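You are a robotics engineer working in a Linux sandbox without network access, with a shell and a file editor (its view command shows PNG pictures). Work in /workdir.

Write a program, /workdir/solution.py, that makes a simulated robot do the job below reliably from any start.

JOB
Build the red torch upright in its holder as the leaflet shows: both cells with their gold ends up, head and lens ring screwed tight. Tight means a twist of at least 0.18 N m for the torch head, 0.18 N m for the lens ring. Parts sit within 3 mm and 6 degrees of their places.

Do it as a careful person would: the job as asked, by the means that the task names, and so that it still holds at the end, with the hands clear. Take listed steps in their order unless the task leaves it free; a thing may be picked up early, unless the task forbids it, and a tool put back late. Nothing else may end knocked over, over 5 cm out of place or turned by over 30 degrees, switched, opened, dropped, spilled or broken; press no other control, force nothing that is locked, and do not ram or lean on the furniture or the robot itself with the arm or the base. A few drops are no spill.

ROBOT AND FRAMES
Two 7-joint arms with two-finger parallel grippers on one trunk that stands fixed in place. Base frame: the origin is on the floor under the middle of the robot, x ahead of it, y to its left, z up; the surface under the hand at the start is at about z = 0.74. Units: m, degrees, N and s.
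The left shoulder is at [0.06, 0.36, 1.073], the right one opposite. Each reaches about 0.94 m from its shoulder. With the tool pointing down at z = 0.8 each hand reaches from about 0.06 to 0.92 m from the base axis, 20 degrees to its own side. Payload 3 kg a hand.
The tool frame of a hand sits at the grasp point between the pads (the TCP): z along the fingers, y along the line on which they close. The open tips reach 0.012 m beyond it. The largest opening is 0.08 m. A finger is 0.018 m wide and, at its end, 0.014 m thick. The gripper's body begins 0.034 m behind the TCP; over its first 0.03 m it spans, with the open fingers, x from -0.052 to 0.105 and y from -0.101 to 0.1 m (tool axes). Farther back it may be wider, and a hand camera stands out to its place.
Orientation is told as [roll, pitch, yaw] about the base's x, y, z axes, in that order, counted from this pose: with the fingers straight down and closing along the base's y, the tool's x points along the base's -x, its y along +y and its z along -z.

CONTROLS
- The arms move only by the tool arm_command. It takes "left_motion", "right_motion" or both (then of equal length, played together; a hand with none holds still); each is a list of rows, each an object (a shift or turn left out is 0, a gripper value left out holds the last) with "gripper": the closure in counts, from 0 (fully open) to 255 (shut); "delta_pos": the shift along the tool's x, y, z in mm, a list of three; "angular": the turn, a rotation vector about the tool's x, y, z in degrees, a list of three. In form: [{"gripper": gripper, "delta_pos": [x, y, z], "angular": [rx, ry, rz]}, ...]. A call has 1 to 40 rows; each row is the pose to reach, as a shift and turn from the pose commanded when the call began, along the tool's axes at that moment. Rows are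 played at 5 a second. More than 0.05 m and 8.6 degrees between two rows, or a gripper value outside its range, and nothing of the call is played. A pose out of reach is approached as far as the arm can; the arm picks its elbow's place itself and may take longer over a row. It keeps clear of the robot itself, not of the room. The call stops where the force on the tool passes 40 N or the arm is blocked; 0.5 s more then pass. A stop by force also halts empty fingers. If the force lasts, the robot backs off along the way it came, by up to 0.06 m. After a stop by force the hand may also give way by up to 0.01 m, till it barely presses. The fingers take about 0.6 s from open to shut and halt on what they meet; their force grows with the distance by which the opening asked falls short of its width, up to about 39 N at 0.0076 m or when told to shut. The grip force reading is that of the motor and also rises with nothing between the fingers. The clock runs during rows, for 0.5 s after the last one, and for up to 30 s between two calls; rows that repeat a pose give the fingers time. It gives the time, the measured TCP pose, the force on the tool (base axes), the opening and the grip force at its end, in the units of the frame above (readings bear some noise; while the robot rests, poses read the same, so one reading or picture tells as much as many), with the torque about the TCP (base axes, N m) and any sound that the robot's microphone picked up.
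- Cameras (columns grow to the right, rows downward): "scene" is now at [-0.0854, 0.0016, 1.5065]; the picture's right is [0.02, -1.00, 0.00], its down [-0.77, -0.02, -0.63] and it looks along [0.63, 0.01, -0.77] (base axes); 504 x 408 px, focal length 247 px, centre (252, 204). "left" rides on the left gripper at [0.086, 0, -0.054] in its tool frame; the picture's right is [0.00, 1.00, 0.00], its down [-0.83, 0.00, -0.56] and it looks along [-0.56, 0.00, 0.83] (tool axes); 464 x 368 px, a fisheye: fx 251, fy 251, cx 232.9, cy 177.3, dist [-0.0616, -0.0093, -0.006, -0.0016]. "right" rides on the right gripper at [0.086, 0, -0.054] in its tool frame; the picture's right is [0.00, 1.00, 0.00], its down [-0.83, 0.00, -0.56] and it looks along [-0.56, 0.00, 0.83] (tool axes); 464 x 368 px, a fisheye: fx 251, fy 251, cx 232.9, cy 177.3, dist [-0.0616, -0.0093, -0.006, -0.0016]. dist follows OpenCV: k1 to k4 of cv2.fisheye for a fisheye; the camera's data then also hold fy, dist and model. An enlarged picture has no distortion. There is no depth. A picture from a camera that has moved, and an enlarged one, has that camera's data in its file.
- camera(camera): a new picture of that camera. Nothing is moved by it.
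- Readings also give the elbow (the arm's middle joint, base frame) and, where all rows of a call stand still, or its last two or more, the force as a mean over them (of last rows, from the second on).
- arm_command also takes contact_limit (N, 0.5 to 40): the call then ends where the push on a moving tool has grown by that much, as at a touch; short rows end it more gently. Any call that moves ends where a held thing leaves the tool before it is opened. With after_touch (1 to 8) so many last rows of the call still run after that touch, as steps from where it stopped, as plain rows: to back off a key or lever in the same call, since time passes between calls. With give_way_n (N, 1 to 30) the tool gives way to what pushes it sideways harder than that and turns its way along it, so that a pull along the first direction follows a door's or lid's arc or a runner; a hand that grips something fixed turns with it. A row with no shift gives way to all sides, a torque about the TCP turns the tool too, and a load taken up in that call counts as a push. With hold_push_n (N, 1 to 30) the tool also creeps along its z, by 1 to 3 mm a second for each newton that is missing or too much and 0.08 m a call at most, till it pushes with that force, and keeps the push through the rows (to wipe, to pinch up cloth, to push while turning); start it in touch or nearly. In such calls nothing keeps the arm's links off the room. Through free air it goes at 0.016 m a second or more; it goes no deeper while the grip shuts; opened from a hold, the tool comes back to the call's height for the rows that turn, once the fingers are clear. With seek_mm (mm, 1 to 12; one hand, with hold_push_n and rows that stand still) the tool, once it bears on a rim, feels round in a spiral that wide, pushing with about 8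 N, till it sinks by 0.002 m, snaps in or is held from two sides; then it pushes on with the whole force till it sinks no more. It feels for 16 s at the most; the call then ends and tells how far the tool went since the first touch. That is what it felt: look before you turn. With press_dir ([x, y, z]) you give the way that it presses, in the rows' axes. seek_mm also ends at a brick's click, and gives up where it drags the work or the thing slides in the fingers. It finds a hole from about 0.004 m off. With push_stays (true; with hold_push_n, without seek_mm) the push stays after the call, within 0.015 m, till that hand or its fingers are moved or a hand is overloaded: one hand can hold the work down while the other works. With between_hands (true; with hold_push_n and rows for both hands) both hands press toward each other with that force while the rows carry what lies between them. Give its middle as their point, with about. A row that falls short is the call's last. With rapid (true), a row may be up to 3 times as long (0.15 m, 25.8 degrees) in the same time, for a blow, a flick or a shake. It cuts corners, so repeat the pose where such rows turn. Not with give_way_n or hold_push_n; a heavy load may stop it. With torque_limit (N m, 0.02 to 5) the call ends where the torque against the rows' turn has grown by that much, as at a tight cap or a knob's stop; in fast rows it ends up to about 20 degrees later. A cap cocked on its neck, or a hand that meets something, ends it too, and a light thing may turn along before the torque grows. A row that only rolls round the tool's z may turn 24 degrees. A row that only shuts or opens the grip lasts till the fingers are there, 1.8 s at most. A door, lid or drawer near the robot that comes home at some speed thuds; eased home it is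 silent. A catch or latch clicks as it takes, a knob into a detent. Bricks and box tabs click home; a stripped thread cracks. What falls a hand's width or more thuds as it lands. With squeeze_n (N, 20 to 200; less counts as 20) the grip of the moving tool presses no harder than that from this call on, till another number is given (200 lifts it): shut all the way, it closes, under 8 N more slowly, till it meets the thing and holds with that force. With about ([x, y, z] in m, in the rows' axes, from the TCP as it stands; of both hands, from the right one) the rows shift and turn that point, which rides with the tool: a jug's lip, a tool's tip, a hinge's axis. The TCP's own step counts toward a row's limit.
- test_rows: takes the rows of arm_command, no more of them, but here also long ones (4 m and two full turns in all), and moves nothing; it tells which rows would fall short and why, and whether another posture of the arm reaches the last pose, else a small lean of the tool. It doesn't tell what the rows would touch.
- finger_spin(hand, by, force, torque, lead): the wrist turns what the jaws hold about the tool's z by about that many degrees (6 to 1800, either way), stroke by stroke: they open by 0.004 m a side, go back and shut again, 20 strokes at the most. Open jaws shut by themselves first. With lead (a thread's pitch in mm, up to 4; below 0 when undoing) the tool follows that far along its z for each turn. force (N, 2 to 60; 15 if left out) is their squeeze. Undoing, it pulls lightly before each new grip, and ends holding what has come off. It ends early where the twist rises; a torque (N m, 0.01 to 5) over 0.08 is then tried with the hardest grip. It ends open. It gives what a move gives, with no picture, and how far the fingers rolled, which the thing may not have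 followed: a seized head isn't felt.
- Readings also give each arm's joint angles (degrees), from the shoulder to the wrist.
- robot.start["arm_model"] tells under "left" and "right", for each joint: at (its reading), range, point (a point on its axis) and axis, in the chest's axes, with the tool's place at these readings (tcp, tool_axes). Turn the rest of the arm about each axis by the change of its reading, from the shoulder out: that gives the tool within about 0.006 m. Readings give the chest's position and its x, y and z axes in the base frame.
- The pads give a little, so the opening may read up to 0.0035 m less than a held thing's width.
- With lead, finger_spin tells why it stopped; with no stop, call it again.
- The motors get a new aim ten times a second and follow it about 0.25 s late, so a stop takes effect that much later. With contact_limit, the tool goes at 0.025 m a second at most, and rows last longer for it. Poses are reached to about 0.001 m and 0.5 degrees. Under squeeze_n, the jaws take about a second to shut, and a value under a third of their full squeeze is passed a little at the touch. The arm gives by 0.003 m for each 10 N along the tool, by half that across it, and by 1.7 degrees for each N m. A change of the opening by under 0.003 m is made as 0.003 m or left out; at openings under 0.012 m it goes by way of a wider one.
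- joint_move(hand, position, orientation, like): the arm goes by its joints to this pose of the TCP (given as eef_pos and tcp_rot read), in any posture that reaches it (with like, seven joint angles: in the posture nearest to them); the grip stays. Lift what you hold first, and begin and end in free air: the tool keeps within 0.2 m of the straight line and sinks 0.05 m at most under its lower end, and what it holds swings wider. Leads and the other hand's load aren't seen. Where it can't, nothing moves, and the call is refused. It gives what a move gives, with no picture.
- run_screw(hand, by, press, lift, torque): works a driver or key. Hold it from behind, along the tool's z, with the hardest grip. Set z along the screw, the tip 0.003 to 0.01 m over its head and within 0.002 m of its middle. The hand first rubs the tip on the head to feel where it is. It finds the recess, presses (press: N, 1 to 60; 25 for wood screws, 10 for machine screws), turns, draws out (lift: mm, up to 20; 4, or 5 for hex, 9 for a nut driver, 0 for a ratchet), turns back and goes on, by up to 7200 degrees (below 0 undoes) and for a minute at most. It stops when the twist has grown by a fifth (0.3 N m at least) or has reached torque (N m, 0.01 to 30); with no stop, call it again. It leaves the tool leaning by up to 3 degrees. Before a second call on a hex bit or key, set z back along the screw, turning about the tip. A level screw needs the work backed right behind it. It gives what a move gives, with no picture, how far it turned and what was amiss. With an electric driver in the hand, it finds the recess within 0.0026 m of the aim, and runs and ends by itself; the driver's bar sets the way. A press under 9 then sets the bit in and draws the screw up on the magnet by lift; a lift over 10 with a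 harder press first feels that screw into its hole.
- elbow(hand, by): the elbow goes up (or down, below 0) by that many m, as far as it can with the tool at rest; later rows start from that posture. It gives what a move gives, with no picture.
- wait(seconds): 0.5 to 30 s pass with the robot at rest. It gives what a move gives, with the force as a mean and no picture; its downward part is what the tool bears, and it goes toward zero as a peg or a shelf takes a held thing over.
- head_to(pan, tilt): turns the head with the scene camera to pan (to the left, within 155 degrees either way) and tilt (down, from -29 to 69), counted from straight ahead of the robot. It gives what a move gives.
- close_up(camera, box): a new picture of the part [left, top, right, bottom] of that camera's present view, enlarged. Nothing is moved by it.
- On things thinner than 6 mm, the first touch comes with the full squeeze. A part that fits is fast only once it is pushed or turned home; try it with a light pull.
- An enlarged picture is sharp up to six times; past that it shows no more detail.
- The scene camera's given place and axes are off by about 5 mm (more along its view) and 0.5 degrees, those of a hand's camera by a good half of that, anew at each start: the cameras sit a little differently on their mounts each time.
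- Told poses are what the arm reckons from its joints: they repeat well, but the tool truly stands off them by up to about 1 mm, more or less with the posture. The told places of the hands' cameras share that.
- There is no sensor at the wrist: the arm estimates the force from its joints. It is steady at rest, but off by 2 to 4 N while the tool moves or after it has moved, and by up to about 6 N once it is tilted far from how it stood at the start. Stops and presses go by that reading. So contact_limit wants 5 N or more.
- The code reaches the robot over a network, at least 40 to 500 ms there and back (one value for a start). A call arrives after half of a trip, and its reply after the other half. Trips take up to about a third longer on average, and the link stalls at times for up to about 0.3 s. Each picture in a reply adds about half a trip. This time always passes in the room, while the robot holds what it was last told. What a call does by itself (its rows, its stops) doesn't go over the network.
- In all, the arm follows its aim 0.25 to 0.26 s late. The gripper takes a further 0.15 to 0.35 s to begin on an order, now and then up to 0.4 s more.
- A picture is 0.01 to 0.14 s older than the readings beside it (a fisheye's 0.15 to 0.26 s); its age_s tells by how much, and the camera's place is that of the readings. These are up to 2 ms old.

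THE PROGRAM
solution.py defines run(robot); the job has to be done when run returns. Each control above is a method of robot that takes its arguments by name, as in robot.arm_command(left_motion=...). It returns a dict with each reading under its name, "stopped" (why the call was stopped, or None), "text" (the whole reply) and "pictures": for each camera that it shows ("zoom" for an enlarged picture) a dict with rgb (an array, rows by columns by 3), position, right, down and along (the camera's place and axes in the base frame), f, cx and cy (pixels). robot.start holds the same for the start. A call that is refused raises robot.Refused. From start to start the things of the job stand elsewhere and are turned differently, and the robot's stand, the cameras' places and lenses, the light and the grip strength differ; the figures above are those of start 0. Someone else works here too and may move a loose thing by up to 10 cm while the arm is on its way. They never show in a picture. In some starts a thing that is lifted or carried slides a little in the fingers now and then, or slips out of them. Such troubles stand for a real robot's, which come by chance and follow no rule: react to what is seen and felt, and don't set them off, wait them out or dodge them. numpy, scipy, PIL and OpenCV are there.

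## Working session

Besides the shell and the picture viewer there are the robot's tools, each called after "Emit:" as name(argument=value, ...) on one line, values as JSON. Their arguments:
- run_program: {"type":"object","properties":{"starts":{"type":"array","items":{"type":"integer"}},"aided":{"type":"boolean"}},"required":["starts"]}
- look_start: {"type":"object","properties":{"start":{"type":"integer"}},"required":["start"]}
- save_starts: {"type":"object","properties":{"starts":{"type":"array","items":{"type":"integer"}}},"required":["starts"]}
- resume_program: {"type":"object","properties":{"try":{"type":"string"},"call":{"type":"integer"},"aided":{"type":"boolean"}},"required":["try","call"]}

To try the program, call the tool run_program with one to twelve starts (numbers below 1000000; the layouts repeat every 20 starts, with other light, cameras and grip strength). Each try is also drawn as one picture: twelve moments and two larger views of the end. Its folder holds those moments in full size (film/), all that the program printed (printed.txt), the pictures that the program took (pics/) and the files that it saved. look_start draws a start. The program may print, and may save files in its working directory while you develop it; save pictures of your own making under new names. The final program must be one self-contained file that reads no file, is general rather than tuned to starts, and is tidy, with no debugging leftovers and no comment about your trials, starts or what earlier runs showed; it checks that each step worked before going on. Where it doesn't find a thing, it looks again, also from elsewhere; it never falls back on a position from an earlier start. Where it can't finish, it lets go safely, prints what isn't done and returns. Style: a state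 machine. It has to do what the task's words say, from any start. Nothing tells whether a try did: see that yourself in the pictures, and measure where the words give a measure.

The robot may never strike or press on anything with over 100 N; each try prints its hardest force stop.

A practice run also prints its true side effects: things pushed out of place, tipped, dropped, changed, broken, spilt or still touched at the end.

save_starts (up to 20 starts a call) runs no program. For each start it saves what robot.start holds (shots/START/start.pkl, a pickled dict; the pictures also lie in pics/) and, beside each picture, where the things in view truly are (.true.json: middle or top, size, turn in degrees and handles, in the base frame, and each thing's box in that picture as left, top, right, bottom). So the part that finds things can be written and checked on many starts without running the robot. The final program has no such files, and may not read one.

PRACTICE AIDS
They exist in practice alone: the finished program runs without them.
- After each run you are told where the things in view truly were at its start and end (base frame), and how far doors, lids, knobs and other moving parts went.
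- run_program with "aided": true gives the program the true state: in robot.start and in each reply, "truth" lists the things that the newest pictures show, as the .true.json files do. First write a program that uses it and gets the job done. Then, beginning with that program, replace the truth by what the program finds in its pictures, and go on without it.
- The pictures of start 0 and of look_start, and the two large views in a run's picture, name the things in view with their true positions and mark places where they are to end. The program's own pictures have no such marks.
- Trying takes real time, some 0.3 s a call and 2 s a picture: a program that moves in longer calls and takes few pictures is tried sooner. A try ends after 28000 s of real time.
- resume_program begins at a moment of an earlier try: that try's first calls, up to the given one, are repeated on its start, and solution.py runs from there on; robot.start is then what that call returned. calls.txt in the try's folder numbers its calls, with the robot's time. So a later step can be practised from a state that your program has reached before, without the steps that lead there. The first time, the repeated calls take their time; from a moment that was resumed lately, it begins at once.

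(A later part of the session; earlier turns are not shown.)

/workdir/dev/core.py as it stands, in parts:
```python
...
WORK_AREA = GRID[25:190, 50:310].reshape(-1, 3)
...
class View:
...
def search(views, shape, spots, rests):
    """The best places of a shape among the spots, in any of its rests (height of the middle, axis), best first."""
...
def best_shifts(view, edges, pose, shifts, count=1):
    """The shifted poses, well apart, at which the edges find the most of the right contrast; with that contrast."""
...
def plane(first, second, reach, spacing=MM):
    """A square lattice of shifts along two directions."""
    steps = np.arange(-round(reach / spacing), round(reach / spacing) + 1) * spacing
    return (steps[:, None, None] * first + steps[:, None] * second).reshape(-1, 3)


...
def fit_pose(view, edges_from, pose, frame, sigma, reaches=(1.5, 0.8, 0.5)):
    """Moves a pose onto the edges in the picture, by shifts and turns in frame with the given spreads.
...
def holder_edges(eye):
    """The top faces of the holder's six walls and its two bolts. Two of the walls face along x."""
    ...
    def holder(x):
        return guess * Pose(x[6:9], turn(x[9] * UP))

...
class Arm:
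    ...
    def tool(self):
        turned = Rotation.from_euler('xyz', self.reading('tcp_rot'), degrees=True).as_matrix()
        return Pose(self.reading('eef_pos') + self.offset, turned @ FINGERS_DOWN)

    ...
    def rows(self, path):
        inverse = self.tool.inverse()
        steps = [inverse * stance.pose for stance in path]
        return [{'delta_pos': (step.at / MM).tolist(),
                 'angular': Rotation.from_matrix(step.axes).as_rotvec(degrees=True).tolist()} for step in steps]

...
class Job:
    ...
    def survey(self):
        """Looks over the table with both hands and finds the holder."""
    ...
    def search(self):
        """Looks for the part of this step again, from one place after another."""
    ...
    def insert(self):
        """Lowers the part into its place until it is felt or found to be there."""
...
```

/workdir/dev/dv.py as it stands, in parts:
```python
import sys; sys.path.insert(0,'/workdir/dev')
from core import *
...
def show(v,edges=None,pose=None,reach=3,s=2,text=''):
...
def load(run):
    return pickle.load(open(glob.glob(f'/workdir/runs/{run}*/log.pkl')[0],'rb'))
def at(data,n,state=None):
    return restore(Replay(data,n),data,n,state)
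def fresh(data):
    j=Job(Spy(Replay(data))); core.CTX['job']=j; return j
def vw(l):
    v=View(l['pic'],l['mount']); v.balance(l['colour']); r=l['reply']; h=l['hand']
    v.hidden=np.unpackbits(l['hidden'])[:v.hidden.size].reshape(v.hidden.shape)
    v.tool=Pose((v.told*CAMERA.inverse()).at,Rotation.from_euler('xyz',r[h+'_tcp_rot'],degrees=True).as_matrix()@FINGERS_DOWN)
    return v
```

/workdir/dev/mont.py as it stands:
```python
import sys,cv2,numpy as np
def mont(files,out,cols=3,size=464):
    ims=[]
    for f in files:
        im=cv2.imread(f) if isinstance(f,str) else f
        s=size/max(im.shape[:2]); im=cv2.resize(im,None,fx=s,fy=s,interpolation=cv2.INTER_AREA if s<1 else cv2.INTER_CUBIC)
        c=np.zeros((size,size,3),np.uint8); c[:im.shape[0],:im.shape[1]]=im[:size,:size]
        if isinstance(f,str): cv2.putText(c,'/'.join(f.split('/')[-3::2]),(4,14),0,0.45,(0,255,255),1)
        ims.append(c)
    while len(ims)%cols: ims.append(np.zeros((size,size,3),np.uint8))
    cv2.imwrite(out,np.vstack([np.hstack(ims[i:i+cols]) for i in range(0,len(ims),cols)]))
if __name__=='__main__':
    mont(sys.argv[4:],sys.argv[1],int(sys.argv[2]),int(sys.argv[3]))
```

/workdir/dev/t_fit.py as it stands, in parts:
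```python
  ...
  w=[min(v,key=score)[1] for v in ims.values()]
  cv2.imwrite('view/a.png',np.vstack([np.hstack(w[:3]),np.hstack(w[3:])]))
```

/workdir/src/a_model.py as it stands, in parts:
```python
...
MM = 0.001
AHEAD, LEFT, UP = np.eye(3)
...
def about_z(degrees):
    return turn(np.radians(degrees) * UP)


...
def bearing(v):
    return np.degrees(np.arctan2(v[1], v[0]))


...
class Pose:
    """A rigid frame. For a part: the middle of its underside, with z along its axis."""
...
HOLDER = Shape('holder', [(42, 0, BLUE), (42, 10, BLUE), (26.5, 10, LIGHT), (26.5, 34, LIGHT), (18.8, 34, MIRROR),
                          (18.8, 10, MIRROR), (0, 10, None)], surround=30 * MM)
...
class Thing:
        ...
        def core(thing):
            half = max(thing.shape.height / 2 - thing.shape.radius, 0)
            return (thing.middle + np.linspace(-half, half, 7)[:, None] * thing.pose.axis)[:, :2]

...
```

```bash
cd /workdir && for s in 6 8 9 10; do echo "== $s"; tail -25 runs/018_start$s/dbg.txt | cut -c1-260; done
```

```text
== 6
3 4s SURVEY->CALIBRATE 
29 60s CALIBRATE->PLAN l [-5.8 -0.4  2.2] [0.7316 0.0297 0.74  ] r [ 1.2 -1.5 -0.4] [0.7293 0.0295 0.74  ] missing [] res 0.21 views 4 res 0.14 views 4
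29 60s PLAN->APPROACH barrel left at [0.62  0.136 0.862] yaw -22 tilt 0 clear 119 spare 180
33 78s APPROACH->GRASP  share 0.63 moved 2.3
37 84s GRASP->CARRY gap 0.0322 held [ -0.9  -0.1 122.2] ax [0.4 0. ] share 0.79
   [41 91s arm_command] stopped in row 14 (left hand): TOUCH p[0.732, 0.0284, 0.8735] F[1.2, -0.2, 0.3]
42 92s INSERT->CHECK  slide [-0.4  0.2 -1.2] [ 0.8 -0.1  0. ] 0.74 z 11.6
45 95s CHECK->PLAN  share 0.81 off [ 0.1  0.3 -0.7] tilt [-0.4  0.3]
45 95s PLAN->APPROACH cell left at [0.556 0.22  0.783] yaw -26 tilt 0 clear 125 spare 260
49 99s APPROACH->GRASP  share 0.97 moved 2.2
53 105s GRASP->CARRY gap 0.0254 held [-0.  -0.1 43.4] ax [ 0.2 -0. ] share 0.99
   [54 107s arm_command] stopped in row 6 (left hand): the held thing left the tool; the commanded pose is now the measured one p[0.6096, 0.1621, 0.8514] F[-0.5, 1.4, -1.4]
55 108s CARRY->SEARCH 
75 128s SEARCH->PLAN  <cell [0.621 0.182 0.765] 0.30 0.21>
76 130s PLAN->APPROACH cell left at [0.796 0.292 0.783] yaw -25 tilt 0 clear 51 spare 39
   stock - ['cell [0.796 0.292 0.765]'] + ['cell [0.814 0.355 0.765]']
80 135s APPROACH->PLAN  <cell [0.814 0.355 0.765] 0.87 0.97>
80 135s PLAN->APPROACH cell left at [0.8137 0.3546 0.783 ] yaw -30 tilt 0 clear 115 spare 24
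84 138s APPROACH->GRASP  share 0.96 moved 0.1
88 145s GRASP->CARRY gap 0.0254 held [-0.6  0.1 42.6] ax [ 0.1 -0.1] share 0.98
93 154s INSERT->CHECK  slide [ 0.1 -0.  -0. ] [-0. -0. -0.] 0.96 z 117.0
96 156s CHECK->PLAN  share 0.76 off [ 0.1 -0.1 -0.8] tilt [-0.2  0.2]
96 156s PLAN->SEARCH 
116 176s SEARCH->GIVE_UP  <cell [0.624 0.181 0.765] 0.31 0.16>
116 176s GIVE_UP->END 
== 8
37 97s GRASP->CARRY gap 0.0323 held [  0.2  -0.1 122.6] ax [-0.1 -0.1] share 0.75
42 109s INSERT->CHECK  slide [-0.7  0.1  0.6] [-0. -0.  0.] 0.58 z 9.5
45 112s CHECK->PLAN  share 0.84 off [ 0.5 -0.3 -0.5] tilt [-0.7 -0. ]
45 112s PLAN->APPROACH cell left at [0.688 0.184 0.783] yaw -36 tilt 0 clear 44 spare 125
49 118s APPROACH->GRASP  share 0.98 moved 1.5
53 126s GRASP->CARRY gap 0.0255 held [ 0.  -0.5 43. ] ax [-0.1  0.2] share 1.00
58 139s INSERT->CHECK  slide [-0.  -0.1 -0. ] [0.1 0.1 0. ] 0.96 z 117.0
61 142s CHECK->PLAN  share 0.82 off [ 0.2 -0.  -0.9] tilt [-0.5  0.4]
61 142s PLAN->APPROACH cell left at [0.704 0.096 0.783] yaw -32 tilt 0 clear 40 spare 81
65 147s APPROACH->GRASP  share 0.97 moved 2.2
69 156s GRASP->CARRY gap 0.0255 held [ 0.1 -0.4 42.9] ax [0.  0.1] share 1.00
74 167s INSERT->CHECK  slide [ 0.1 -0.1 -0.1] [-0.   0.1 -0. ] 0.96 z 116.5
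77 170s CHECK->PLAN  share 0.77 off [ 0.5 -0.1 -0.8] tilt [-0.5  0.2]
77 170s PLAN->APPROACH lamp insert left at [0.628 0.052 0.759] yaw -78 tilt 0 clear 37 spare 127
81 175s APPROACH->GRASP  share 0.96 moved 1.9
85 184s GRASP->CARRY gap 0.0296 held [-0.5 -0.3 18.9] ax [-0.2 -0.2] share 0.96
90 194s INSERT->CHECK  slide [-0.  0.  0.] [-0.  -0.1  0. ] 0.97 z 140.9
93 197s CHECK->PLAN  share 0.92 off [ 0.2  0.2 -0.1] tilt [ 0.1 -0.3]
93 197s PLAN->APPROACH head left at [ 0.568 -0.044  0.781] yaw -38 tilt 0 clear 38 spare 127
97 202s APPROACH->GRASP  share 0.84 moved 0.2
101 211s GRASP->CARRY gap 0.0493 held [ 0.2 -0.7 41.5] ax [0.2 0.1] share 0.71
   [102 214s arm_command] stopped in row 5 (left hand): the held thing left the tool; the commanded pose is now the measured one p[0.6087, -0.0535, 0.8949] F[-1.4, -0.6, 0.3]
103 216s CARRY->SEARCH 
131 253s SEARCH->GIVE_UP  <head [ 0.542 -0.142  0.765] 0.54 0.16> <head [ 0.54  -0.151  0.765] 0.61 0.11> <head [ 0.54  -0.154  0.765] 0.37 0.08> <head [ 0.545 -0.156  0.765] 0.31 0.07> <head [ 0.538 -0.15   0.766] 0.61 0.16> <head [ 0.541 -0.116  0.766] 0.37 
131 253s GIVE_UP->END 
== 9
3 4s SURVEY->CALIBRATE 
29 65s CALIBRATE->PLAN l [-0.1 -0.2  0.9] [ 0.5808 -0.0716  0.74  ] r [-0.3 -0.6 -5.6] [ 0.5791 -0.0684  0.74  ] missing [] res 0.19 views 4 res 0.13 views 4
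29 65s PLAN->APPROACH barrel right at [ 0.468 -0.116  0.862] yaw 31 tilt 0 clear 72 spare 308
33 84s APPROACH->GRASP  share 0.70 moved 1.9
37 91s GRASP->CARRY gap 0.0326 held [ -0.5   0.4 122.4] ax [-0.2 -0.1] share 0.75
   [41 100s arm_command] stopped in row 13 (right hand): TOUCH p[0.58, -0.0708, 0.8714] F[-0.6, -0.4, 1.4]
42 101s INSERT->CHECK  slide [-0.2  0.1  0. ] [ 0.1 -0.  -0. ] 0.73 z 10.0
45 104s CHECK->PLAN  share 0.85 off [ 0.3 -0.1 -0.5] tilt [-0.3 -0.6]
45 104s PLAN->APPROACH cell right at [ 0.44  -0.06   0.783] yaw 28 tilt 0 clear 60 spare 290
49 108s APPROACH->GRASP  share 0.99 moved 2.0
53 115s GRASP->CARRY gap 0.0261 held [-0.2 -0.1 42.7] ax [0.1 0.1] share 1.00
   [54 117s arm_command] stopped in row 5 (right hand): the held thing left the tool; the commanded pose is now the measured one p[0.4874, -0.0652, 0.8631] F[0.0, 0.7, 0.0]
55 119s CARRY->SEARCH 
75 146s PLAN->APPROACH cell right at [0.556 0.016 0.783] yaw 57 tilt 10 clear 20 spare 121
79 152s APPROACH->GRASP  share 0.97 moved 1.0
83 159s GRASP->CARRY gap 0.0256 held [-7.7 -0.1 42.9] ax [9.9 0.1] share 0.98
88 169s INSERT->CHECK  slide [0.1 0.1 0. ] [-0.1 -0.1 -0. ] 0.93 z 117.4
91 172s CHECK->PLAN  share 0.84 off [ 0.1  0.  -0.5] tilt [-0.2 -0.5]
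91 172s PLAN->SEARCH 
111 198s SEARCH->GIVE_UP 
111 198s GIVE_UP->END 
== 10
3 4s SURVEY->CALIBRATE 
29 58s CALIBRATE->PLAN l [ 0.6 -1.3 -3.2] [ 0.6309 -0.071   0.74  ] r [ 0.1 -1.3  6.6] [ 0.6291 -0.0685  0.74  ] missing [] res 0.14 views 4 res 0.16 views 4
29 58s PLAN->APPROACH barrel right at [ 0.472 -0.124  0.862] yaw 30 tilt 0 clear 100 spare 308
33 76s APPROACH->GRASP  share 0.77 moved 3.0
37 82s GRASP->CARRY gap 0.0326 held [ -0.6   0.3 122. ] ax [ 0.3 -0. ] share 0.76
   [41 90s arm_command] stopped in row 13 (right hand): TOUCH p[0.631, -0.0695, 0.8708] F[-0.7, 0.2, 2.3]
42 91s INSERT->CHECK  slide [-0.5  0.1  0.2] [ 0. -0.  0.] 0.65 z 9.5
45 93s CHECK->PLAN  share 0.84 off [ 0.4  0.2 -0.4] tilt [-0.4 -0.6]
45 93s PLAN->APPROACH cell right at [ 0.748 -0.156  0.783] yaw 7 tilt 0 clear 26 spare 60
49 97s APPROACH->GRASP  share 0.98 moved 2.5
53 103s GRASP->CARRY gap 0.0254 held [-0.3  0.1 43.1] ax [ 0. -0.] share 1.00
58 112s INSERT->CHECK  slide [ 0.1  0.1 -0. ] [-0.1 -0.1 -0. ] 0.97 z 116.9
61 114s CHECK->PLAN  share 0.83 off [ 0.5  0.2 -0.5] tilt [-0.7 -0.1]
62 118s PLAN->APPROACH cell left at [0.516 0.176 0.783] yaw -42 tilt 0 clear 112 spare 283
66 122s APPROACH->GRASP  share 0.99 moved 3.3
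70 127s GRASP->CARRY gap 0.0256 held [-0.5  0.2 43. ] ax [ 0.1 -0.1] share 1.00
   [71 130s arm_command] stopped in row 7 (left hand): the held thing left the tool; the commanded pose is now the measured one p[0.5604, 0.0767, 0.8674] F[0.4, 0.8, 0.1]
72 131s CARRY->SEARCH 
92 154s SEARCH->GIVE_UP  <cell [0.555 0.143 0.765] 0.38 0.15>
92 154s GIVE_UP->END 
```

```bash
cd /workdir && cat > dev/t_drop.py <<'EOF'
import sys; sys.path.insert(0,'/workdir/dev')
from dv import *
ims=[]
for s,name in ((6,'cell'),(8,'head'),(9,'cell'),(10,'cell')):
    D=load(f'018_start{s}')
    k=[i for i,r in enumerate(D['rec']) if 'left the tool' in (r[3].get('stopped') or '')][0]
    r=D['rec'][k]; print(s,r[0],r[3]['text'][-420:].replace('\n',' | '))
    print(' rows',[(np.round(x['delta_pos']).tolist()) for x in list(r[2].values())[0]][:9])
    last=None
    for r in D['rec'][k-1:]:
        for t in r[3].get('truth') or []:
            if name in t['name']:
                d=(t['name'],np.round(t['centre'],3).tolist(),t.get('yaw'),t.get('tilt'))
                if d[1][2]<0.9 and (t.get('tilt') or 0)>3 and d!=last: print('  ',r[0],r[3].get('time'),d); last=d
    for l in D['log']:
        if l['state']=='SEARCH' and l['pic'].get('model')=='fisheye':
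            ims.append(l['pic']['rgb'][...,::-1].copy()); break
print(t)
mont(ims,'view/a.png',2,700)
EOF
python3 dev/t_drop.py
```

```text
6 54 0 | right_joint angles: [23.5, -1.9, -21.0, 119.3, -1.2, 62.1, 3.2] | right_elbow: [0.1331, -0.361, 1.3909] | left joints allow a turn about the tool's z of: [240.0, -160.0] | chest position: [0.0, 0.0002, 1.073] | chest axes: [[1.0, 0.0001, 0.0001], [-0.0001, 1.0, -0.0001], [-0.0001, 0.0001, 1.0]] | head pan, tilt: [9.9, 50.0] | stopped in row 6 (left hand): the held thing left the tool; the commanded pose is now the measured one
 rows [[0.0, 0.0, -18.0], [0.0, 0.0, -18.0], [-22.0, -9.0, -33.0], [-43.0, -18.0, -48.0], [-65.0, -27.0, -62.0], [-87.0, -35.0, -77.0], [-108.0, -44.0, -92.0], [-130.0, -53.0, -107.0], [-152.0, -62.0, -122.0]]
   54 106.6 ('round cell', [0.621, 0.182, 0.753], -106.0, 90)
8 102 asp_force: 0.1 | right_joint angles: [20.5, -1.6, -18.0, 118.9, -0.7, 62.8, 2.9] | right_elbow: [0.1339, -0.3591, 1.3912] | left joints allow a turn about the tool's z of: [230.0, -140.0] | chest position: [-0.0, -0.0, 1.073] | chest axes: [[1.0, 0.0, -0.0001], [0.0, 1.0, 0.0], [0.0001, 0.0, 1.0]] | head pan, tilt: [-1.6, 49.7] | stopped in row 5 (left hand): the held thing left the tool; the commanded pose is now the measured one
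 rows [[0.0, 0.0, -18.0], [0.0, 0.0, -18.0], [-13.0, 6.0, -52.0], [-26.0, 13.0, -85.0], [-38.0, 19.0, -119.0], [-51.0, 26.0, -152.0], [-64.0, 32.0, -170.0], [-77.0, 39.0, -178.0], [-90.0, 45.0, -181.0]]
   102 214.0 ('torch head', [0.543, -0.147, 0.766], -136.0, 179)
9 54 p_force: 0.1 | right_joint angles: [39.8, 15.3, -5.0, 133.5, 2.3, 31.5, 4.5] | right_elbow: [0.1899, -0.2609, 1.356] | right joints allow a turn about the tool's z of: [150.0, -250.0] | chest position: [0.0001, -0.0, 1.0729] | chest axes: [[1.0, 0.0, -0.0001], [0.0, 1.0, 0.0], [0.0001, 0.0, 1.0]] | head pan, tilt: [-9.6, 50.7] | stopped in row 5 (right hand): the held thing left the tool; the commanded pose is now the measured one
 rows [[0.0, 0.0, -18.0], [0.0, 0.0, -18.0], [-15.0, -9.0, -42.0], [-29.0, -18.0, -67.0], [-44.0, -27.0, -91.0], [-59.0, -35.0, -115.0], [-73.0, -44.0, -139.0], [-88.0, -53.0, -163.0], [-102.0, -62.0, -167.0]]
   54 117.4 ('round cell', [0.496, -0.055, 0.753], 102.0, 90)
10 71 grasp_force: 0.0 | right_joint angles: [24.6, -1.6, -22.4, 119.2, -0.7, 62.0, 2.5] | right_elbow: [0.1341, -0.3612, 1.3911] | left joints allow a turn about the tool's z of: [230.0, -170.0] | chest position: [-0.0001, 0.0001, 1.073] | chest axes: [[1.0, 0.0, 0.0], [0.0, 1.0, 0.0], [0.0, 0.0, 1.0]] | head pan, tilt: [-6.6, 47.6] | stopped in row 7 (left hand): the held thing left the tool; the commanded pose is now the measured one
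 rows [[0.0, -0.0, -18.0], [0.0, -0.0, -18.0], [-22.0, -10.0, -33.0], [-45.0, -19.0, -48.0], [-67.0, -29.0, -64.0], [-90.0, -39.0, -79.0], [-112.0, -48.0, -94.0], [-135.0, -58.0, -109.0], [-157.0, -68.0, -125.0]]
   71 129.9 ('round cell', [0.561, 0.15, 0.753], 152.0, 90)
{'name': 'diffuser', 'centre': [0.53, -0.53, 0.775], 'size': [0.036, 0.036, 0.07], 'yaw': -90.0, 'tilt': 0, 'foot_top_z': [0.74, 0.81]}
```

View /workdir/view/a.png

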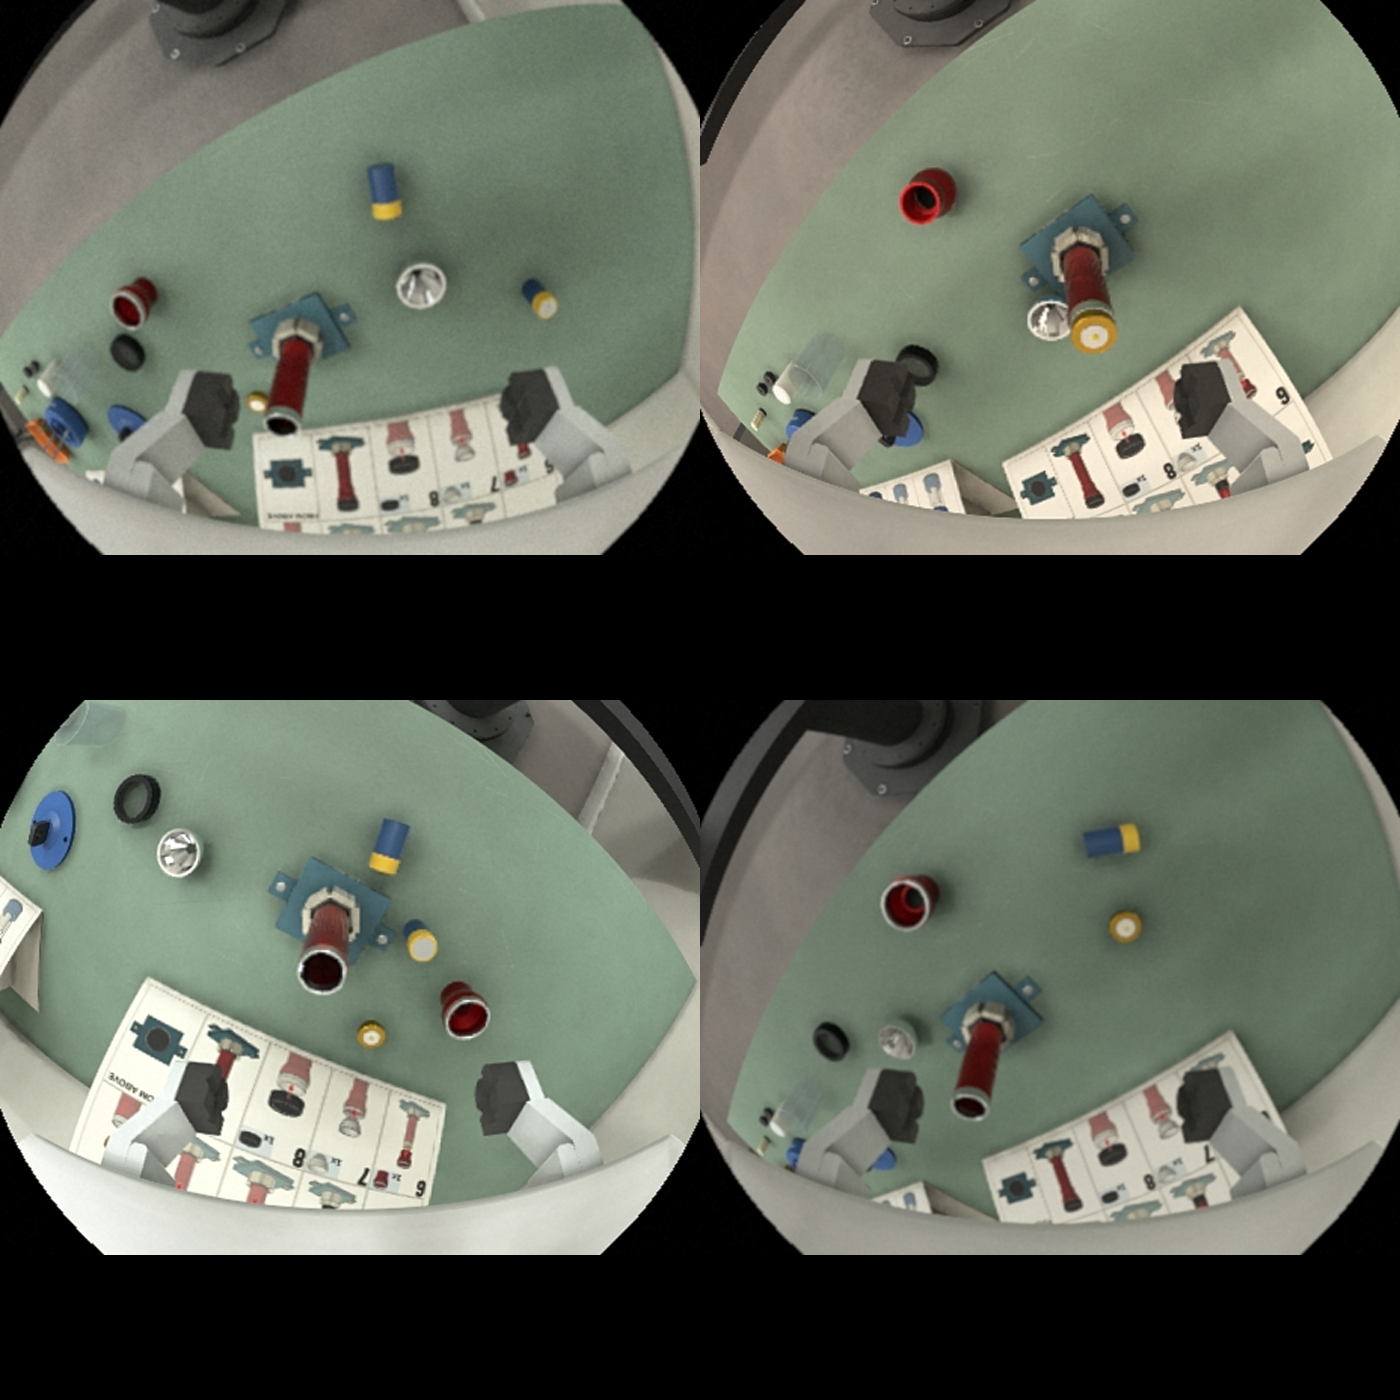

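```bash
cd /workdir && cat > dev/t_arm.py <<'EOF'
import sys; sys.path.insert(0,'/workdir/dev')
from dv import *
D=load('018_start12')
m=D['start']['arm_model']['left']
for k in m: print(k,np.round(m[k],4).tolist())
EOF
python3 dev/t_arm.py; grep -n -B3 -A3 leant runs/018_start12/dbg.txt | cut -c1-330; ls runs/018_start12/film; sed -n 1,12p runs/018_start7/dbg.txt | cut -c1-250;  tail -12 runs/018_start13/dbg.txt | cut -c1-250
```

```text
at [1.65, -0.2, -0.11, 124.33, -0.02, 55.85, 1.55]
range [[-164.0, 164.0], [-99.0, 99.0], [-164.0, 164.0], [6.0, 174.0], [-164.0, 164.0], [-33.0, 179.0], [-209.0, 119.0]]
point [[0.06, 0.36, 0.0], [0.06, 0.36, 0.0], [0.0589, 0.36, 0.316], [0.1414, 0.3578, 0.3163], [0.5054, 0.3481, 0.1692], [0.5054, 0.3481, 0.1692], [0.5934, 0.3457, 0.0622]]
axis [[0.0, 0.0, -1.0], [0.0288, 0.9996, 0.0], [0.0035, -0.0001, -1.0], [0.0268, 0.9996, 0.0], [-0.8275, 0.0222, 0.561], [0.027, 0.9996, 0.0003], [-0.0004, -0.0003, 1.0]]
33-128 271s CHECK->PLAN  share 0.85 off [-0.   0.1  0.2] tilt [-0.  -0.1]
34-129 275s PLAN->APPROACH lens ring left at [0.728 0.048 0.756] yaw -15 tilt 10 clear 0 spare 2
35-133 281s APPROACH->GRASP  share 0.71 moved 3.2
36:   [134 285s arm_command] the left forearm leant on something, up to 20 N p[0.7322, 0.0482, 0.7628] F[-2.0, 0.2, 0.8]
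37:   [135 286s arm_command] the left forearm leant on something, up to 22 N p[0.7325, 0.0486, 0.7637] F[-1.2, 0.8, 0.5]
38:   [136 287s wait] the left forearm leant on something, up to 21 N p[0.7325, 0.0486, 0.7637] F[-1.2, 0.8, 0.5]
39-137 287s GRASP->CARRY gap 0.0543 held [-2.1 -0.1 22.9] ax [9.2 0. ] share 0.95
40:   [138 291s arm_command] the left forearm leant on something, up to 21 N p[0.6322, 0.0296, 0.9783] F[0.5, 0.1, -0.4]
41-   [141 295s arm_command] stopped in row 8 (left hand): TOUCH p[0.6322, 0.0297, 0.9471] F[-0.9, -0.5, 1.2]
42-141 295s INSERT->SCREW  slide [ 0.8  0.  -0.5] [-1.3 -0.  -0.2] 0.85 z 183.9
43-   [146 371s finger_spin] fingers rolled: 1072.0 | strokes: 8 | stopped: the twist at the wrist rose to the torque asked for p[0.63, 0.0302, 0.9372] F[0.2, -1.2, 0.5]
00_0s.png
01_28s.png
02_48s.png
03_72s.png
04_86s.png
05_106s.png
06_120s.png
07_141s.png
08_161s.png
09_242s.png
10_291s.png
11_380s.png
3 4s SURVEY->CALIBRATE 
25 76s CALIBRATE->GIVE_UP l [0. 0. 0.] None r [0. 0. 0.] None missing []
25 76s GIVE_UP->END 
3 4s SURVEY->CALIBRATE 
29 57s CALIBRATE->PLAN l [0.5 1.2 1. ] [ 0.7306 -0.0197  0.74  ] r [ 0.8  0.4 -1.9] [ 0.7302 -0.0216  0.74  ] missing [] res 0.12 views 4 res 0.16 views 4
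29 57s PLAN->APPROACH barrel left at [0.796 0.068 0.862] yaw -22 tilt -10 clear 99 spare 25
33 74s APPROACH->GRASP  share 0.57 moved 3.7
37 80s GRASP->CARRY gap 0.0326 held [ 21.3   0.2 119.8] ax [-9.8 -0.2] share 0.71
   [41 86s arm_command] stopped in row 9 (left hand): TOUCH p[0.7314, -0.0208, 0.893] F[-0.6, 0.1, 1.8]
   [45 91s arm_command] stopped in row 7 (left hand): TOUCH p[0.7304, -0.0205, 0.8929] F[0.6, -0.8, 2.0]
   [49 95s arm_command] stopped in row 7 (left hand): TOUCH p[0.7309, -0.0211, 0.8926] F[-0.6, 0.1, 1.8]
   [53 99s arm_command] stopped in row 7 (left hand): TOUCH p[0.7304, -0.0209, 0.8928] F[-0.4, -0.5, 2.8]
54 100s INSERT->GIVE_UP  slide [-0.2 -0.2  0.5] [-0.2  0.2  0. ] 0.76 slide [ 0.6  0.4 -0. ] [-0.4 -0.1  0.1] 0.62 slide [ 0.4  0.1 -0.2] [-0.1 -0.1  0. ] 0.64 slide [ 0.2  0.  -0. ] [-0.2 -0.   0. ] 0.61
54 100s GIVE_UP->END Traceback (most recent call last):
  File "/workdir/dev/t_arm.py", line 5, in <module>
    for k in m: print(k,np.round(m[k],4).tolist())
                        ~~~~~~~~^^^^^^^^
    return _wrapfunc(a, 'round', decimals=decimals, out=out)
    return _wrapit(obj, method, *args, **kwds)
    result = getattr(arr, method)(*args, **kwds)
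numpy._core._exceptions._UFuncOutputCastingError: Cannot cast ufunc 'multiply' output from dtype('float64') to dtype('bool') with casting rule 'same_kind'
```

```bash
cd /workdir && cat > dev/t_c7.py <<'EOF'
import sys; sys.path.insert(0,'/workdir/dev')
from dv import *
D=load('018_start7')
ims=[]
L=[l for l in D['log'] if l['state']=='CALIBRATE']
t=[t for l in D['log'] for t in l['truth'] or [] if 'holder' in t['name']][0]; print(t)
j=fresh(D); j.survey(); print(j.holder.at)
e=holder_edges(None)
for l in L:
    v=vw(l)
    c,pose=max((best_shifts(v,e,Pose(j.holder.at,about_z(yaw)),plane(AHEAD,LEFT,14*MM))[0] for yaw in np.arange(-90,90,6)),key=score)
    share,pose=fit_pose(v,holder_edges,pose,pose,np.array([5*MM]*3+[.01,.01,.1]))
    print(l['hand'],v.tool.at,round(c,2),round(share,2),pose.at,bearing(pose.axes[:,0]))
    ims.append(show(v,e,pose,s=1.2,text=f'{share:.2f}'))
ims.append(cv2.imread('runs/018_start12/film/10_291s.png'))
mont(ims,'view/a.png',4,450)
EOF
python3 dev/t_c7.py
```

```text
Traceback (most recent call last):
  File "/workdir/dev/t_c7.py", line 6, in <module>
    t=[t for l in D['log'] for t in l['truth'] or [] if 'holder' in t['name']][0]; print(t)
      ~~~~~~~~~~~~~~~~~~~~~~~~~~~~~~~~~~~~~~~~~~~~~~~~~~~~~~~~~~~~~~~~~~~~~~~~^^^
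IndexError: list index out of range
```

View /workdir/view/a.png

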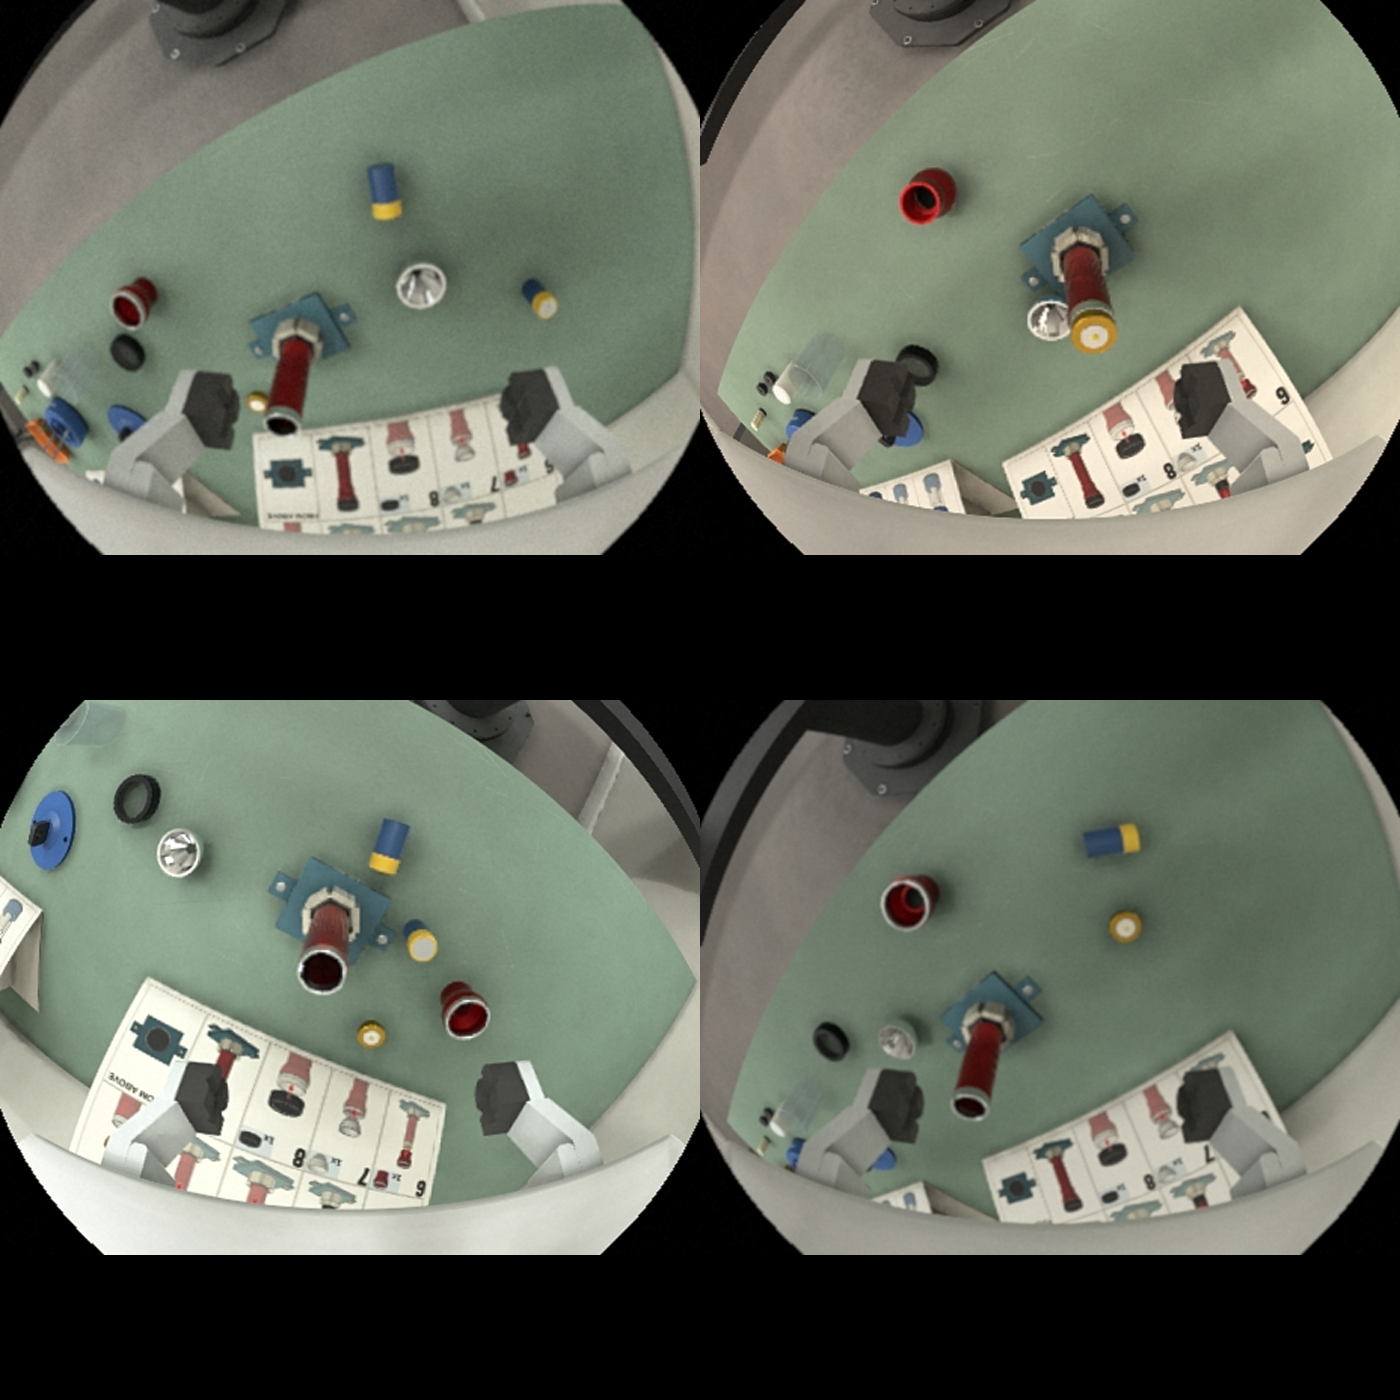

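```bash
cd /workdir && sed -i "/^t=\[t for/d" dev/t_c7.py && python3 dev/t_c7.py
```

```text
3 4s SURVEY->CALIBRATE 
[ 0.732 -0.464  0.74 ]
right [ 0.7322 -0.4637  1.0414] 0.1 0.08 [ 0.7421 -0.4627  0.7409] 60.310193360507874
right [ 0.7324 -0.4644  0.8504] 0.14 0.13 [ 0.7426 -0.4701  0.7421] -84.13221334633897
right [ 0.7318 -0.4634  0.8501] 0.08 0.07 [ 0.7365 -0.4598  0.742 ] -12.482515969871372
right [ 0.7324 -0.4643  0.85  ] 0.13 0.11 [ 0.7449 -0.451   0.7409] 84.8210197579495
right [ 0.7311 -0.4638  0.9897] 0.08 0.07 [ 0.7433 -0.4634  0.7444] -41.1971022321996
right [ 0.7317 -0.4646  0.8798] 0.09 0.07 [ 0.7373 -0.4667  0.7419] 42.35431761953162
right [ 0.7324 -0.464   0.8805] 0.13 0.11 [ 0.742  -0.4604  0.7402] 29.263435277244625
```

```bash
cd /workdir && cat > dev/t_h.py <<'EOF'
import sys; sys.path.insert(0,'/workdir/dev')
from dv import *
import io
for f in sorted(glob.glob('runs/01[78]*/log.pkl')):
    D=pickle.load(open(f,'rb')); j=fresh(D); core.CTX['out']=io.StringIO(); j.survey()
    views=[v for _,v in j.views]
    c=search(views,HOLDER,WORK_AREA,[(HOLDER.height/2,UP)])
    print(f.split('/')[1],len(views),[(round(a,2),p.at[:2].round(2).tolist()) for a,p in c[:3]])
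    if 'start7' in f: mont([np.clip(v.image*130,0,255).astype(np.uint8)[...,::-1] for v in views]+[cv2.imread('runs/018_start12/film/10_291s.png')],'view/a.png',3,464)
EOF
python3 dev/t_h.py
```

```text
017_start0 4 [(np.float64(0.72), [0.63, 0.03]), (np.float64(0.48), [0.68, -0.37]), (np.float64(0.36), [0.69, -0.34])]
017_start1 4 [(np.float64(0.66), [0.63, -0.02]), (np.float64(0.49), [0.67, -0.41]), (np.float64(0.4), [0.68, -0.39])]
017_start3 4 [(np.float64(0.75), [0.63, -0.02]), (np.float64(0.42), [0.68, -0.39]), (np.float64(0.41), [0.66, -0.42])]
017_start4 4 [(np.float64(0.74), [0.58, -0.07]), (np.float64(0.34), [0.64, -0.46]), (np.float64(0.29), [0.56, -0.06])]
017_start6 4 [(np.float64(0.69), [0.74, 0.03]), (np.float64(0.4), [0.78, -0.36]), (np.float64(0.35), [0.74, 0.01])]
017_start8 4 [(np.float64(0.67), [0.68, -0.07]), (np.float64(0.4), [0.74, -0.46]), (np.float64(0.33), [0.7, -0.09])]
018_start1 4 [(np.float64(0.66), [0.63, -0.02]), (np.float64(0.5), [0.67, -0.41]), (np.float64(0.41), [0.68, -0.39])]
018_start10 4 [(np.float64(0.75), [0.63, -0.07]), (np.float64(0.38), [0.68, -0.45]), (np.float64(0.34), [0.64, -0.04])]
018_start11 4 [(np.float64(0.61), [0.68, -0.06]), (np.float64(0.43), [0.72, -0.46]), (np.float64(0.42), [0.67, -0.08])]
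018_start12 4 [(np.float64(0.62), [0.62, 0.04]), (np.float64(0.37), [0.64, 0.01]), (np.float64(0.34), [0.68, -0.35])]
018_start13 4 [(np.float64(0.76), [0.73, -0.02]), (np.float64(0.56), [0.78, -0.4]), (np.float64(0.42), [0.77, -0.43])]
018_start2 4 [(np.float64(0.58), [0.53, 0.03]), (np.float64(0.3), [0.52, 0.05]), (np.float64(0.29), [0.58, -0.35])]
018_start4 4 [(np.float64(0.74), [0.58, -0.07]), (np.float64(0.34), [0.64, -0.46]), (np.float64(0.29), [0.56, -0.06])]
018_start5 4 [(np.float64(0.59), [0.58, -0.02]), (np.float64(0.48), [0.63, -0.41]), (np.float64(0.43), [0.63, -0.38])]
018_start6 4 [(np.float64(0.69), [0.74, 0.03]), (np.float64(0.39), [0.78, -0.36]), (np.float64(0.34), [0.74, 0.0])]
018_start7 4 [(np.float64(0.67), [0.73, -0.46]), (np.float64(0.67), [0.68, -0.06]), (np.float64(0.48), [0.76, -0.47])]
018_start8 4 [(np.float64(0.68), [0.68, -0.07]), (np.float64(0.4), [0.74, -0.46]), (np.float64(0.33), [0.7, -0.09])]
018_start9 4 [(np.float64(0.67), [0.58, -0.07]), (np.float64(0.28), [0.6, -0.08]), (np.float64(0.26), [0.58, -0.1])]
```

View /workdir/view/a.png

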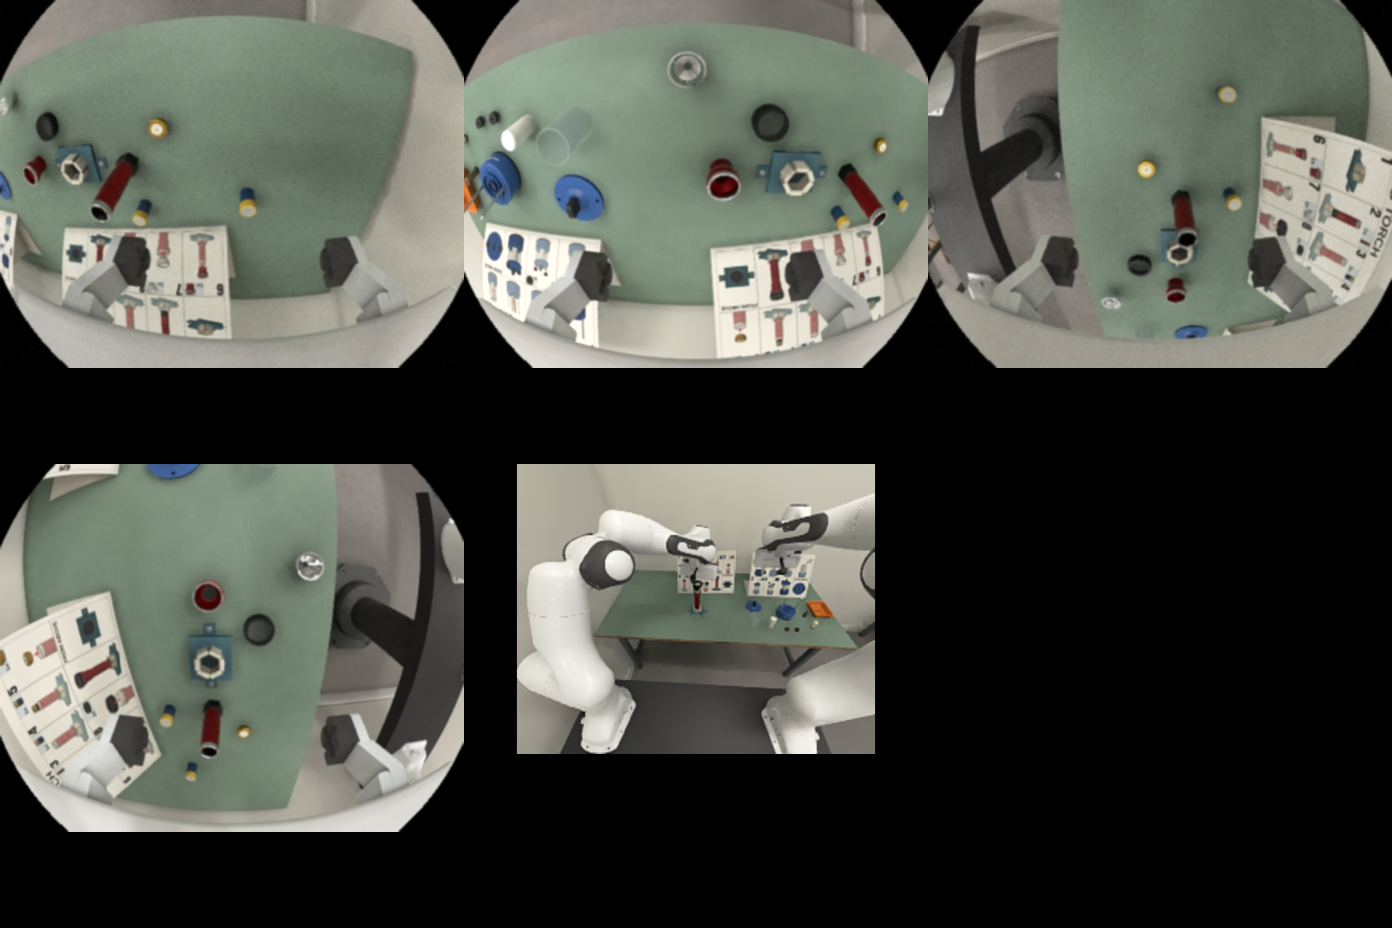

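```bash
cd /workdir && python3 - <<'EOF'
import cv2,numpy as np
a=cv2.imread('start0/pics/000_scene.png'); b=cv2.imread('runs/018_start12/film/09_242s.png'); print(b.shape)
b=cv2.resize(b,(a.shape[1],a.shape[0]))
cv2.imwrite('view/a.png',cv2.resize(np.hstack([a[:260],b[:260]]),None,fx=1.6,fy=1.6,interpolation=cv2.INTER_CUBIC))
EOF
python3 - <<'EOF'
import sys; sys.path.insert(0,'/workdir/dev')
from dv import *
D=load('018_start12')
for h in ('left','right'):
  m=D['start']['arm_model'][h]
  for k in m:
    if k!='point' and (h=='right' or k not in('at','range','axis')): print(h,k,m[k])
for r in D['rec']:
    if r[0] in (133,134,135): print(r[3].get('left_joint angles'),r[3].get('left_elbow'),r[3].get('left_eef_pos'))
EOF
```

```text
(400, 640, 3)
left slides [False, False, False, False, False, False, False]
left tcp [0.5934, 0.3457, -0.0378]
left tool_axes [[-1.0, 0.0, -0.0004], [0.0, 1.0, 0.0003], [0.0004, 0.0003, -1.0]]
right at [6.05, -1.47, 4.65, 125.06, 0.15, 56.4, 10.61]
right range [[-164.0, 164.0], [-99.0, 99.0], [-164.0, 164.0], [6.0, 174.0], [-164.0, 164.0], [-33.0, 179.0], [-209.0, 119.0]]
right axis [[0.0, 0.0, 1.0], [-0.1054, 0.9944, 0.0], [-0.0255, -0.0027, 0.9997], [-0.1855, 0.9826, -0.0021], [0.8187, 0.1534, -0.5533], [-0.1841, 0.9829, 0.0001], [0.0001, 0.0001, -1.0]]
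right slides [False, False, False, False, False, False, False]
right tcp [0.5787, -0.2618, -0.0327]
right tool_axes [[-1.0, 0.0, -0.0001], [0.0, 1.0, 0.0001], [0.0001, 0.0001, -1.0]]
None None None
[16.8, 67.3, 13.6, 56.8, -12.1, 66.7, 14.3] [0.3631, 0.248, 1.1211] [0.7322, 0.0482, 0.7628]
[16.7, 66.7, 13.5, 57.9, -12.1, 65.8, 14.5] [0.3631, 0.2489, 1.124] [0.7325, 0.0486, 0.7637]
```

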